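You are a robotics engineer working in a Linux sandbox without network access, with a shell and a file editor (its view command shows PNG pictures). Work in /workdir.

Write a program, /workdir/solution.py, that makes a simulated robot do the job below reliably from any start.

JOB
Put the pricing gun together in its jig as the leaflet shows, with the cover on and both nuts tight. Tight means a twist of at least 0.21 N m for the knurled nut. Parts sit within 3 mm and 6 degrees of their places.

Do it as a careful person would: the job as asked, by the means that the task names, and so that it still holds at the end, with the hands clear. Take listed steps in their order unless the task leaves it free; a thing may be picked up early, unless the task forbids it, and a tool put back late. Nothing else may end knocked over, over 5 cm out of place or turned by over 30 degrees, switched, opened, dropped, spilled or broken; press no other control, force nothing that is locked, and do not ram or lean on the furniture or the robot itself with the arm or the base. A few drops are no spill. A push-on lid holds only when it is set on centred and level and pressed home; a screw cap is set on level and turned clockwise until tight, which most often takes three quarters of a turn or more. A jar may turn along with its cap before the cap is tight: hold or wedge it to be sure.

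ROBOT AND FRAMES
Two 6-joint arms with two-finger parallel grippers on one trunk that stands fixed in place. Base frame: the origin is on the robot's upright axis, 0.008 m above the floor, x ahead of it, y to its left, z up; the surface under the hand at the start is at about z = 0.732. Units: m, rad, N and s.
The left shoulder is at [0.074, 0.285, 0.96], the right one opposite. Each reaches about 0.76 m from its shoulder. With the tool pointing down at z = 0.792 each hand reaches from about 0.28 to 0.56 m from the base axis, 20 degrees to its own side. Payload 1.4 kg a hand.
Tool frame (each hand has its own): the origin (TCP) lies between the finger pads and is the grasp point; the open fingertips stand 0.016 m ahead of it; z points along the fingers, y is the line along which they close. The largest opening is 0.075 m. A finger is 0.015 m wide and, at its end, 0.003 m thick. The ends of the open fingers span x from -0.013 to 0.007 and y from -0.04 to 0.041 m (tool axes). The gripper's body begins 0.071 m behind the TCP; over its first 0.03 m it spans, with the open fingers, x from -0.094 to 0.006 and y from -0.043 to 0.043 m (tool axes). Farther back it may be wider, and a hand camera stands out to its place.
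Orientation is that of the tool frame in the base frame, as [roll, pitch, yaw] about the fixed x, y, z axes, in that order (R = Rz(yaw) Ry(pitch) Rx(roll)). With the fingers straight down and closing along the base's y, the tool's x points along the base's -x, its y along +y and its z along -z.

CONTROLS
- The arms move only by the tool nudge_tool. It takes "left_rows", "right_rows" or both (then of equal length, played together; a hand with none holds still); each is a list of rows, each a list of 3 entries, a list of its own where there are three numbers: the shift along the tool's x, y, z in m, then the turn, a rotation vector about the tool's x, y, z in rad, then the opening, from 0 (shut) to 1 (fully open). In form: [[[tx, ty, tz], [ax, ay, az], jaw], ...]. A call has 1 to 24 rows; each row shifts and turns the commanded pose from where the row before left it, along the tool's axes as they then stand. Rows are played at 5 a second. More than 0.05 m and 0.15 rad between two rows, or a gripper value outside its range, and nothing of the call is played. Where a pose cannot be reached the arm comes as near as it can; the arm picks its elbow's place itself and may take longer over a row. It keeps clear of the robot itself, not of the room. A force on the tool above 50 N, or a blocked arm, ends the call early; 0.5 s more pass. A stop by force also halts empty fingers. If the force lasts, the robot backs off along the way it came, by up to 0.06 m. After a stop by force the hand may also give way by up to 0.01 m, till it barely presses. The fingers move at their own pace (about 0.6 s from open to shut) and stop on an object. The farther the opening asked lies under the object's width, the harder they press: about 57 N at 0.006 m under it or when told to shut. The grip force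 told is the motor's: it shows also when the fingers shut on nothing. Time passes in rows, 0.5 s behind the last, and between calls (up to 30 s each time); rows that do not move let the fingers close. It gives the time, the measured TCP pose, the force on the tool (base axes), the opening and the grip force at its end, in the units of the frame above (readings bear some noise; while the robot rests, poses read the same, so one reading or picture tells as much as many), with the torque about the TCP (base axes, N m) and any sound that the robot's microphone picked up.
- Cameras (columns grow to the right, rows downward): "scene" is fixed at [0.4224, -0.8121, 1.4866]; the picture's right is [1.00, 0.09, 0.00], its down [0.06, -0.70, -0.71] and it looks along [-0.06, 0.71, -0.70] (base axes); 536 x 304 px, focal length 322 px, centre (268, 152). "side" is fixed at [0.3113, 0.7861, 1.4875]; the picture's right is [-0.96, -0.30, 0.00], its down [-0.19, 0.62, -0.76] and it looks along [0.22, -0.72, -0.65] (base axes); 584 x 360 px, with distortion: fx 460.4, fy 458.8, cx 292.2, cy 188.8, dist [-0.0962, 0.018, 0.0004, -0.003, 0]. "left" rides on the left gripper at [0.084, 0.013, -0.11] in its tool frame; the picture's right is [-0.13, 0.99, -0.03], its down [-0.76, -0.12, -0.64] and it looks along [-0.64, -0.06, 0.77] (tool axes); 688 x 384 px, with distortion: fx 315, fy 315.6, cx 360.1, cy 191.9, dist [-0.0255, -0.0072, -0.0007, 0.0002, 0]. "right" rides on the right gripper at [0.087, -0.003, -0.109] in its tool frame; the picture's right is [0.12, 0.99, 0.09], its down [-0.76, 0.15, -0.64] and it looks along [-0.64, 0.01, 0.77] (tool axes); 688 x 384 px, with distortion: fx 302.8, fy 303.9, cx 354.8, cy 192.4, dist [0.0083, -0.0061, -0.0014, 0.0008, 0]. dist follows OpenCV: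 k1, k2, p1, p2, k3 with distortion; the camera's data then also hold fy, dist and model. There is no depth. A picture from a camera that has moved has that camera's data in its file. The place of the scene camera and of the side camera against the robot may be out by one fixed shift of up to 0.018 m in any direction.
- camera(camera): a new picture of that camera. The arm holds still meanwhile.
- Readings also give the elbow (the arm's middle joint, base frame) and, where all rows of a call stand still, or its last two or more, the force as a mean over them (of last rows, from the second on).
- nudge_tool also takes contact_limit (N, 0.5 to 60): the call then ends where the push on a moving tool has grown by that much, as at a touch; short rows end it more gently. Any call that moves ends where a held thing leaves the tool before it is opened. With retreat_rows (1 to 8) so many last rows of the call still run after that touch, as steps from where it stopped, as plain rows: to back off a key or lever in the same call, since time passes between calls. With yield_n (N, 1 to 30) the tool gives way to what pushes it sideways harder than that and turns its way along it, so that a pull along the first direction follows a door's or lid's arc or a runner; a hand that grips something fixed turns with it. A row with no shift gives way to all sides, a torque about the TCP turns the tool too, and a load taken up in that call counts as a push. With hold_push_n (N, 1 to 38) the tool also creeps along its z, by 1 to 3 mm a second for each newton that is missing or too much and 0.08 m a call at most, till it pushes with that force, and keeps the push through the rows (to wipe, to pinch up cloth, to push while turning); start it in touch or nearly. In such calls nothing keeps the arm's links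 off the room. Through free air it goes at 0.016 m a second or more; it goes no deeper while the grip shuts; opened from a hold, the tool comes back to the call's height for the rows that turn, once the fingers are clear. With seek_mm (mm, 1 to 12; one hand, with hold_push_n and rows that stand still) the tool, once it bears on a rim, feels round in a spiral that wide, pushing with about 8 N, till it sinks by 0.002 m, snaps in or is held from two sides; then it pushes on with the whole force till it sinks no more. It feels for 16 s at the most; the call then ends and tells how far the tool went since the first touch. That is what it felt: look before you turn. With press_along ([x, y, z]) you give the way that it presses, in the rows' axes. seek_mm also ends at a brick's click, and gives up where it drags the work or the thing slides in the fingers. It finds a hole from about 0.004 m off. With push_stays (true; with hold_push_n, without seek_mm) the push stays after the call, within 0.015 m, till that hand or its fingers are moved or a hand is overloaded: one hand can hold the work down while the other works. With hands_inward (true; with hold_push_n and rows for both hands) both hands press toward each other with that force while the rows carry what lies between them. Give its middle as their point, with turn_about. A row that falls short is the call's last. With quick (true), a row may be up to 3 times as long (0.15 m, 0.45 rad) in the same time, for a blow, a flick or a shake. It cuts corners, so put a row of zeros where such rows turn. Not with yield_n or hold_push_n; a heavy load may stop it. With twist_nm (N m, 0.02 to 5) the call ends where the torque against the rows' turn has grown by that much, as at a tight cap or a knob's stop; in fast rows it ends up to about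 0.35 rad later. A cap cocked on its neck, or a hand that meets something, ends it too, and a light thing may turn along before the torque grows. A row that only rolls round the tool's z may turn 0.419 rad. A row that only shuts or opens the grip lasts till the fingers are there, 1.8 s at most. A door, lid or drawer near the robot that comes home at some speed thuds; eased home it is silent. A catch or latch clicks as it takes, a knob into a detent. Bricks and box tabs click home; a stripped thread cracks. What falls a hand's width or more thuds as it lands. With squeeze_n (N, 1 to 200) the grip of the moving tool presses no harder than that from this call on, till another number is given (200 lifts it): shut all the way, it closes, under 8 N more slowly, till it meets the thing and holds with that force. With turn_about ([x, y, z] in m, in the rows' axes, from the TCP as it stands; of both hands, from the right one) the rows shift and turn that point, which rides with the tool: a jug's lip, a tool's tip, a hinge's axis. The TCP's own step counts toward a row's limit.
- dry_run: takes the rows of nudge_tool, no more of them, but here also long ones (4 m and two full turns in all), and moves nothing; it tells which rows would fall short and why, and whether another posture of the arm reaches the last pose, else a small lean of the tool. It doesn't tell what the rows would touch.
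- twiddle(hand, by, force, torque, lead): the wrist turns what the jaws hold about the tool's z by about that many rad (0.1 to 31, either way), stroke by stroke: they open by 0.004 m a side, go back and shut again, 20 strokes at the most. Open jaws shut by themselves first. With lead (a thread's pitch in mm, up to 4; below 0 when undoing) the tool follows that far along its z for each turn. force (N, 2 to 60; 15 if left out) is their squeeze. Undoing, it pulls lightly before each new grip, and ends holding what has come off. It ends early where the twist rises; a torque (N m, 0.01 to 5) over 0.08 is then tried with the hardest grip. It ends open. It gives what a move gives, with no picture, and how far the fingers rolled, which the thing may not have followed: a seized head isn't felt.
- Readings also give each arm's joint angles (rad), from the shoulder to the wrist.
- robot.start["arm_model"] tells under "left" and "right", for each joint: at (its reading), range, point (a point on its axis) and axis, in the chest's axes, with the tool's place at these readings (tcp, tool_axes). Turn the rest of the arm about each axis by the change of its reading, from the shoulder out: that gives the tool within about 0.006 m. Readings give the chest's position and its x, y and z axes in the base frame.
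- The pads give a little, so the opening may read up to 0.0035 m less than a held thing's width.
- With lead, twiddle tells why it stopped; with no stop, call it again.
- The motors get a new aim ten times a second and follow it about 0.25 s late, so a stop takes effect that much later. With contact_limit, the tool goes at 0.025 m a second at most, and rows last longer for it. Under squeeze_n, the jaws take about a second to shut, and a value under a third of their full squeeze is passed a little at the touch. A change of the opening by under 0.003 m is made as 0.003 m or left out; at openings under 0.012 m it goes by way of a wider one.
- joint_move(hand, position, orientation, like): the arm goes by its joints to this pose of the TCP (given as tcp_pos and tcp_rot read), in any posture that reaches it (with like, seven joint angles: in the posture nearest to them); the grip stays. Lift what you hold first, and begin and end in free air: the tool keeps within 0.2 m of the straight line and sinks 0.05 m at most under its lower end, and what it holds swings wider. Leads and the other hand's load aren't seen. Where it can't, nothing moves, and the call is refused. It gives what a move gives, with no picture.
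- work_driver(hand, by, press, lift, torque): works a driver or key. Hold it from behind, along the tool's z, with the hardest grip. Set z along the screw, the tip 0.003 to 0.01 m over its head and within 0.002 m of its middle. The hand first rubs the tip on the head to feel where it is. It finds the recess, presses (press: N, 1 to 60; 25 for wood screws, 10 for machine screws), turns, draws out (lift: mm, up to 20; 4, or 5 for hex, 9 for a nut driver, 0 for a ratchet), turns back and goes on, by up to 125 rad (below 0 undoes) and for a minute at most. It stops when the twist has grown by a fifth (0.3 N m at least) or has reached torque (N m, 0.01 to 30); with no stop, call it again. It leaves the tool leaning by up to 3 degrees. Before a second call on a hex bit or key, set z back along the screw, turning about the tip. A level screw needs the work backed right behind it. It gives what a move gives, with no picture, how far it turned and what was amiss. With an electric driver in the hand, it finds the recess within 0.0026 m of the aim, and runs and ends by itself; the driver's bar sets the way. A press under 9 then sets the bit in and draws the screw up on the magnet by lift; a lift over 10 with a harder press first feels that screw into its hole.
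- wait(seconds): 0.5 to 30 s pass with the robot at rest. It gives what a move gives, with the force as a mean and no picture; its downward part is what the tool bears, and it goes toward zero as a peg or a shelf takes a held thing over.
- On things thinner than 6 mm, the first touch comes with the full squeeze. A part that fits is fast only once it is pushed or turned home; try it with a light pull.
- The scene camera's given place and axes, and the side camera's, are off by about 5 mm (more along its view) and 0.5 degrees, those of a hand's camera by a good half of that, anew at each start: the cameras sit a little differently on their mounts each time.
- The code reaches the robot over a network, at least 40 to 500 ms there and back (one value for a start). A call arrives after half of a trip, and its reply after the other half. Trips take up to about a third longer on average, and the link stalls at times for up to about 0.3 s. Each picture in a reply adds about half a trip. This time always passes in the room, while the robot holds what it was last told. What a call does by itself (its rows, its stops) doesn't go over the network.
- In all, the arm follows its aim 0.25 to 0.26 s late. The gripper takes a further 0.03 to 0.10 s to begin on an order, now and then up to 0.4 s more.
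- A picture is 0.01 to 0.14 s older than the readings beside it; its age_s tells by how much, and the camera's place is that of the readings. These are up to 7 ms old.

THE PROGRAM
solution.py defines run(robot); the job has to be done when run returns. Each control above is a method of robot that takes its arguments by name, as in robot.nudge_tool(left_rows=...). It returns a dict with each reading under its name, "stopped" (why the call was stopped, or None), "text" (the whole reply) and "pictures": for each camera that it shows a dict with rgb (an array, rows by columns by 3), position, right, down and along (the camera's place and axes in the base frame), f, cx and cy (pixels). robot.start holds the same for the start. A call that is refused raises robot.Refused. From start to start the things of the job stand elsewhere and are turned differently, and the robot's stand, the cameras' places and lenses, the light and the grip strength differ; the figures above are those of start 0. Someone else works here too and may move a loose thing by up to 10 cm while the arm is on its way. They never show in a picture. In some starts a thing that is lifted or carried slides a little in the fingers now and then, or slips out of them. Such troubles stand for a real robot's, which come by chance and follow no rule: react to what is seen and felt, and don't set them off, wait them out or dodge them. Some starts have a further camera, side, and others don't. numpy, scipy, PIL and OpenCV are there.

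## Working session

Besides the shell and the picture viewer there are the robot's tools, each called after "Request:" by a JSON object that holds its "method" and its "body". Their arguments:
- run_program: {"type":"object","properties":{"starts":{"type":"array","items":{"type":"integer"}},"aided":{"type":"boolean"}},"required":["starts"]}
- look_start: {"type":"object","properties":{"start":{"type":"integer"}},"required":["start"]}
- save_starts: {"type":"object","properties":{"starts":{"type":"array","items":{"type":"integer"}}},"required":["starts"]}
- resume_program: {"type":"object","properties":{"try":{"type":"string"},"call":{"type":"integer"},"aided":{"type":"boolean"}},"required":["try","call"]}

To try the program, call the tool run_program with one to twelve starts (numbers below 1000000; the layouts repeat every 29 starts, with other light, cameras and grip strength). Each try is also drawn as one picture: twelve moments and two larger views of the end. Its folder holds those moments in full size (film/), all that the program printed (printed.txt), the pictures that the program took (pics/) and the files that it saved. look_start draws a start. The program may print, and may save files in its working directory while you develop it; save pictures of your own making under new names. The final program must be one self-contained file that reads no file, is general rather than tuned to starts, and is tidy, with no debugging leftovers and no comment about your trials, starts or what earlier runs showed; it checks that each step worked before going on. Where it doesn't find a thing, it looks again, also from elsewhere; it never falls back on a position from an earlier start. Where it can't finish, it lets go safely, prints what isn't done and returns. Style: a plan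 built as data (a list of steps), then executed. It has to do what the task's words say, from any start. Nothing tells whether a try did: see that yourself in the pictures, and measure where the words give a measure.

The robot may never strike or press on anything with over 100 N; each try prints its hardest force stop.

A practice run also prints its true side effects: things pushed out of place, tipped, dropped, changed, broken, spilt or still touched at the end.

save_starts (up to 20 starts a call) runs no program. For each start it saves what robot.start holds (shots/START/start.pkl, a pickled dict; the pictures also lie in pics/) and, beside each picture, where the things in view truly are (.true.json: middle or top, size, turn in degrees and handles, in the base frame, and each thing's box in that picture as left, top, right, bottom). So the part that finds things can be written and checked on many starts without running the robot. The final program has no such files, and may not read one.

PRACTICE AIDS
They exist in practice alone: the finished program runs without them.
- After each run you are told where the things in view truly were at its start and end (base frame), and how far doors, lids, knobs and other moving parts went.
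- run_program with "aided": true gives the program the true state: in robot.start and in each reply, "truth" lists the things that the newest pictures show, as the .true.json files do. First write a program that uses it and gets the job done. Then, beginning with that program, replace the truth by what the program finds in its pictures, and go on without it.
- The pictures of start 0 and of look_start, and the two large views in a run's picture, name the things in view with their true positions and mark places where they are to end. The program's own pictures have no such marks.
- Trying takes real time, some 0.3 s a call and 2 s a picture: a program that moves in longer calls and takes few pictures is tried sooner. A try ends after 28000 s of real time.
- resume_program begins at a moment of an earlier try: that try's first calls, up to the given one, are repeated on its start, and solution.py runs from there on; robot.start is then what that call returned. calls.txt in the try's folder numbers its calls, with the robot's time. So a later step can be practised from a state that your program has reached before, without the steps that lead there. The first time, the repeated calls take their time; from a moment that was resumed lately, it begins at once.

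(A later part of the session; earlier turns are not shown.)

```bash
cd /workdir && grep -h "  watch" runs/013*/dbg.txt runs/014*/dbg.txt | cut -c1-110 | head -30; grep -h " sight" runs/013*/dbg.txt runs/012*/dbg.txt | sed 's/\[.*\]//' | awk '{k=$3; a[k]=a[k]" "$(NF-1)($NF=="True"?"":"*")} END{for(k in a) print k,a[k]}'; grep -h "at grip" runs/013*/dbg.txt | cut -c1-80 | head -12; grep -h "real s" runs/01[234]*/dbg.txt
```

```text
249   watch 0.91 0.31 [-3.7  -0.34 -3.02 -0.01  0.39  0.39] 0.83 323.64
251   watch 0.87 0.35 [-3.3  -0.36 -1.71  0.05  0.14  0.06] 0.74 136.18
253   watch 0.77 0.39 [-2.04 -0.11 -1.38 -0.03 -0.36 -0.3 ] 0.64 80.28
255   watch 0.73 0.41 [-2.9  -0.79 -1.79  0.21  0.2   0.57] 0.62 92.32
181   watch 0.96 0.53 [ 1.05 -0.46 -1.26 -0.26 -0.76  0.05] 0.89 162.0
183   watch 0.94 0.57 [ 1.14 -0.12 -0.85 -0.55 -0.94  0.  ] 0.81 108.0
185   watch 0.67 0.56 [ 2.06  0.27 -0.55 -0.24 -1.01  0.02] 0.81 108.0
187   watch 0.67 0.56 [ 0.1  -0.25  0.57 -0.24 -1.07 -0.02] 0.75 41.0
195   watch 0.83 0.26 [-1.86 -0.06 -1.34  0.67  0.3  -0.12] 0.85 287.01
197   watch 0.84 0.24 [-1.09 -0.27 -0.53  0.3   0.13 -0.21] 0.77 119.34
199   watch 0.75 0.21 [-2.35 -1.94 -0.24  0.27 -0.02 -0.09] 0.77 119.34
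201   watch 0.73 0.21 [-2.27 -2.51  0.09 -0.1  -0.13 -0.07] 0.77 119.34
156   watch 0.9 0.28 [-2.05  1.17 -1.61 -0.    0.21  0.34] 0.88 307.53
158   watch 0.88 0.31 [-1.56  0.76 -0.99  0.01  0.08  0.25] 0.84 130.27
160   watch 0.64 0.29 [-0.81 -0.49 -0.18  0.06 -0.62  0.12] 0.73 56.2
162   watch 0.79 0.3 [ 0.29 -1.08  0.95 -0.36 -0.98  0.01] 0.78 67.62
39   watch 0.82 0.31 [-4.07 -0.71 -2.7   0.16  0.33  0.48] 0.79 409.55
41   watch 0.87 0.35 [-3.51 -0.71 -2.63  0.08 -0.05  0.01] 0.78 164.35
43   watch 0.91 0.37 [-3.74 -0.17 -1.63  0.35  0.01  0.18] 0.76 152.19
45   watch 0.82 0.4 [-5.08 -1.68 -4.11  0.13  0.66  0.6 ] 0.7 101.72
47   watch 0.75 0.41 [-1.46 -2.63 -1.32  0.35  0.49  1.08] 0.64 106.9
39   watch 0.9 0.29 [-2.42  0.92 -2.16 -0.03  0.42  0.1 ] 0.86 430.04
41   watch 0.83 0.32 [-2.1   0.01 -1.7   0.04  0.2  -0.15] 0.78 147.2
43   watch 0.88 0.32 [-1.18 -0.11 -1.74  0.18  0.2  -0.26] 0.76 144.83
45   watch 0.9 0.33 [-0.45 -0.98 -2.25 -0.1   0.18 -0.34] 0.75 151.93
47   watch 0.87 0.32 [-2.53 -1.23 -3.1   0.22  0.42 -0.22] 0.75 121.0
49   watch 0.67 0.31 [ 1.05 -3.43  0.48 -0.41 -0.63 -0.22] 0.62 91.65
ink  0.81* 0.82* 0.97 0.83* 0.97* 0.06* 0.98* 0.92* 0.88 0.84 0.86* 0.86* 0.9 0.88* 0.98* 0.86*
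trigger  0.81 0.84 0.8 0.91* 0.89 0.85 0.88 0.93 0.85* 0.87*
guide  0.9 0.37 0.91 0.55 0* 0.87 0.53 0.6* 0.4* 0.9 0.55 0.91 0.52 0.91 0.54 0.93 0.91 0.5 0* 0.84 0.49 0.82 0.54 0.92 0.91 0.5
nut  0.77* 0.54* 0.68 0.38 0.88* 0.47* 0.89 0.78 0.77 0.74 0.79* 0.66* 0.85 0.61
print  0.79 0.84 0.05 0.94 0.86 0.98 0.97 0.87* 0.88* 0.77* 0.77* 0.99 1.0 0.99 0.96
feed  0.7 0.42 0.78 0.73 0.89 0.76 0.82 0.52 0.71 0.39 0.79 0.38 0.66 0.75 0.37 0.75 0.38 0.81 0.75 0.86 0.78
label  0.74 0.81 0.78 0.67 0.92* 0.84* 0.94 0.94 0.78 0.61 0.96* 0.88*
cover  1.0 1.0 0.9 0.91 1.0 1.0 1.0 1.0
37  at grip [1.24 0.24 1.03] [10.1 -2.4 -1.6]
61  at grip [ 0.25  0.52 -0.45] [ 5.  -0.7 -1.8]
108  at grip [-0.91 -0.83 -0.32] [ 0.   0.1 -0.1]
130  at grip [-0.9   1.15 -0.04] [ 4.8 -0.4 -1.1]
152  at grip [-0.28  0.15 -1.3 ] [ 0.4  0.1 -1.6]
169  at grip [ 0.2  -0.45 -0.44] [ 3.8 -2.3 -0.6]
243  at grip [ 0.2   0.81 -0.96] [ 1.2 -0.6 -0.8]
265  at grip [ 0.56  0.88 -0.1 ] [ 5.  -0.2 -2.1]
360  at grip [-0.71 -0.56 -0.3 ] [-1.1 -0.5 -0.4]
36  at grip [ 0.99  0.92 -0.12] [-0.3  0.7  1.4]
55  at grip [-0.19  1.29  0.2 ] [ 0.  -0.7 -1.1]
79  at grip [ 1.62 -0.33  0.49] [ 0.  -0.9  1.2]
190 real s 433.78 cpu 80.78
172 real s 416.1 cpu 61.08
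157 real s 343.51 cpu 57.51
560 real s 4549.52 cpu 43.98
490 real s 5314.85 cpu 39.1
274 real s 658.6 cpu 50.41
667 real s 7407.33 cpu 37.27
154 real s 625.24 cpu 39.53
130 real s 616.23 cpu 20.81
```

```bash
cd /workdir && grep -hE " (TRY|WIG) nut" runs/013*/dbg.txt runs/014*/dbg.txt | cut -c1-80 | head -30; grep -hE "^[0-9]+ (stroke|back)" runs/014_start9/dbg.txt | cut -c1-140 | tail -12
```

```text
278  TRY nut 0 depth 1.05 off [  -4.78    3.92    3.21   -0.34    0.98 -130.8 ] 
288  TRY nut 1 depth 4.91 off [  -0.74   -0.38   -0.65    0.25   -0.37 -130.6 ] 
372  TRY nut 0 depth 5.85 off [  0.31   0.84  -1.59  -0.41  -0.12 109.74] lag [ 
209  TRY nut 0 depth 2.1 off [  -1.44   -0.4     2.     -0.      0.31 -170.23] l
415  TRY nut 0 depth 1.72 off [ -0.98   3.78   2.38   0.81  -0.64 100.75] lag [-
419  TRY nut 1 depth 0.24 off [ -0.62   1.74   3.86   0.21  -0.12 100.82] lag [ 
429  TRY nut 2 depth 5.39 off [  0.49  -0.    -1.29  -1.88   0.68 100.23] lag [1
220  TRY nut 0 depth 0.56 off [-3.2   2.91  3.69  1.18  0.   80.19] lag [ 4.45  
226  TRY nut 1 depth -0.18 off [-3.49  2.61  4.43  0.97  0.15 80.21] lag [ 3.81 
234  TRY nut 2 depth -0.29 off [-0.7   2.59  4.54  0.82  0.02 80.05] lag [ 4.29 
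242  TRY nut 3 depth -0.1 off [-2.55  2.28  4.35  0.98  0.14 80.01] lag [ 4.68  
248  TRY nut 4 depth -0.36 off [-2.36  2.    4.61  1.06 -0.11 79.9 ] lag [3.87 2
254  TRY nut 5 depth -0.19 off [-3.38  3.62  4.44  1.53  0.12 79.9 ] lag [ 3.54 
262  TRY nut 6 depth -0.26 off [-1.74  2.4   4.51  0.91  0.05 79.85] lag [ 2.82 
272  TRY nut 7 depth -0.17 off [-2.96  2.08  4.42  1.29 -0.01 79.42] lag [ 4.39 
185  TRY nut 0 depth 3.37 off [ -1.92   0.78   0.68  -0.31  -3.17 130.59] lag [ 
479  TRY nut 0 depth 5.67 off [-0.78 -0.2  -1.61  1.12 -0.44 99.22] lag [ 1.51 -
82  TRY nut 0 depth 2.6 off [   1.22   -0.6     1.67    0.12    0.29 -150.97] la
84  WIG nut 0 depth 6.3 off [  -1.39    0.07   -2.04    0.33    0.21 -151.04] la
64  TRY nut 0 depth 4.3 off [  0.48  -0.04  -0.26  -0.52   0.04 119.29] lag [1.2
88 back True t 168.0 open 39.0 0.0 [-0.07 -0.03 -0.08] [-3.5  1.9  1.1] [ 7.05  1.71  1.08 -0.24  0.95  0.76]
89 stroke 8 True t 172.5 open 22.1 15.4 [-0.12 -0.13  0.03] [2.2 0.1 1.2] [ 6.8   1.25  0.28  0.03  1.51 -0.82]
90 back True t 175.7 open 39.0 0.1 [-0.04  0.02 -0.01] [ 1.5 -1.5  1.4] [ 6.11  0.13  0.67 -0.36  0.84  0.82]
91 stroke 9 True t 180.3 open 22.3 16.6 [-0.14 -0.07  0.07] [ 1.1 -0.3  1.4] [ 3.42  1.31  0.41 -0.33  1.01 -0.83]
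92 back True t 183.5 open 38.2 0.1 [-0.14  0.02 -0.06] [ 6.8 -2.3 -0.2] [ 7.89  2.59  0.19 -0.35  1.12  1.  ]
93 stroke 10 True t 188.1 open 22.1 15.5 [-0.11 -0.05  0.16] [ 1.  -1.4  0.9] [ 0.91  0.56  0.34  0.05  0.43 -1.22]
94 back True t 191.3 open 39.0 0.1 [-0.09  0.08 -0.07] [ 5.8 -3.2  0. ] [ 9.42  4.08  0.2  -0.46  1.3   1.  ]
95 stroke 11 True t 196.2 open 22.2 21.8 [0.01 0.03 0.16] [ 2.  -0.3  1.8] [ 6.87  1.15  0.2  -0.61  1.25 -1.63]
97 back True t 199.6 open 38.2 0.0 [-0.04  0.05 -0.04] [-0.5  0.6  1.7] [ 8.71  3.74  0.81 -0.45  1.34  0.98]
98 stroke 12 True t 204.1 open 22.2 16.8 [0.03 0.08 0.09] [ 2.7 -1.1  1. ] [ 7.32  1.24  0.54 -0.84  1.8  -1.53]
99 back True t 207.3 open 38.1 0.2 [-0.05  0.03 -0.06] [ 2.3 -2.4  1.4] [ 7.53  3.22  0.62 -0.44  1.45  0.75]
100 stroke 13 False t 211.8 open 19.1 0.0 [0.02 0.03 0.01] [ 0.4  0.4 -0.3] [0. 0. 0. 0. 0. 0.]
```

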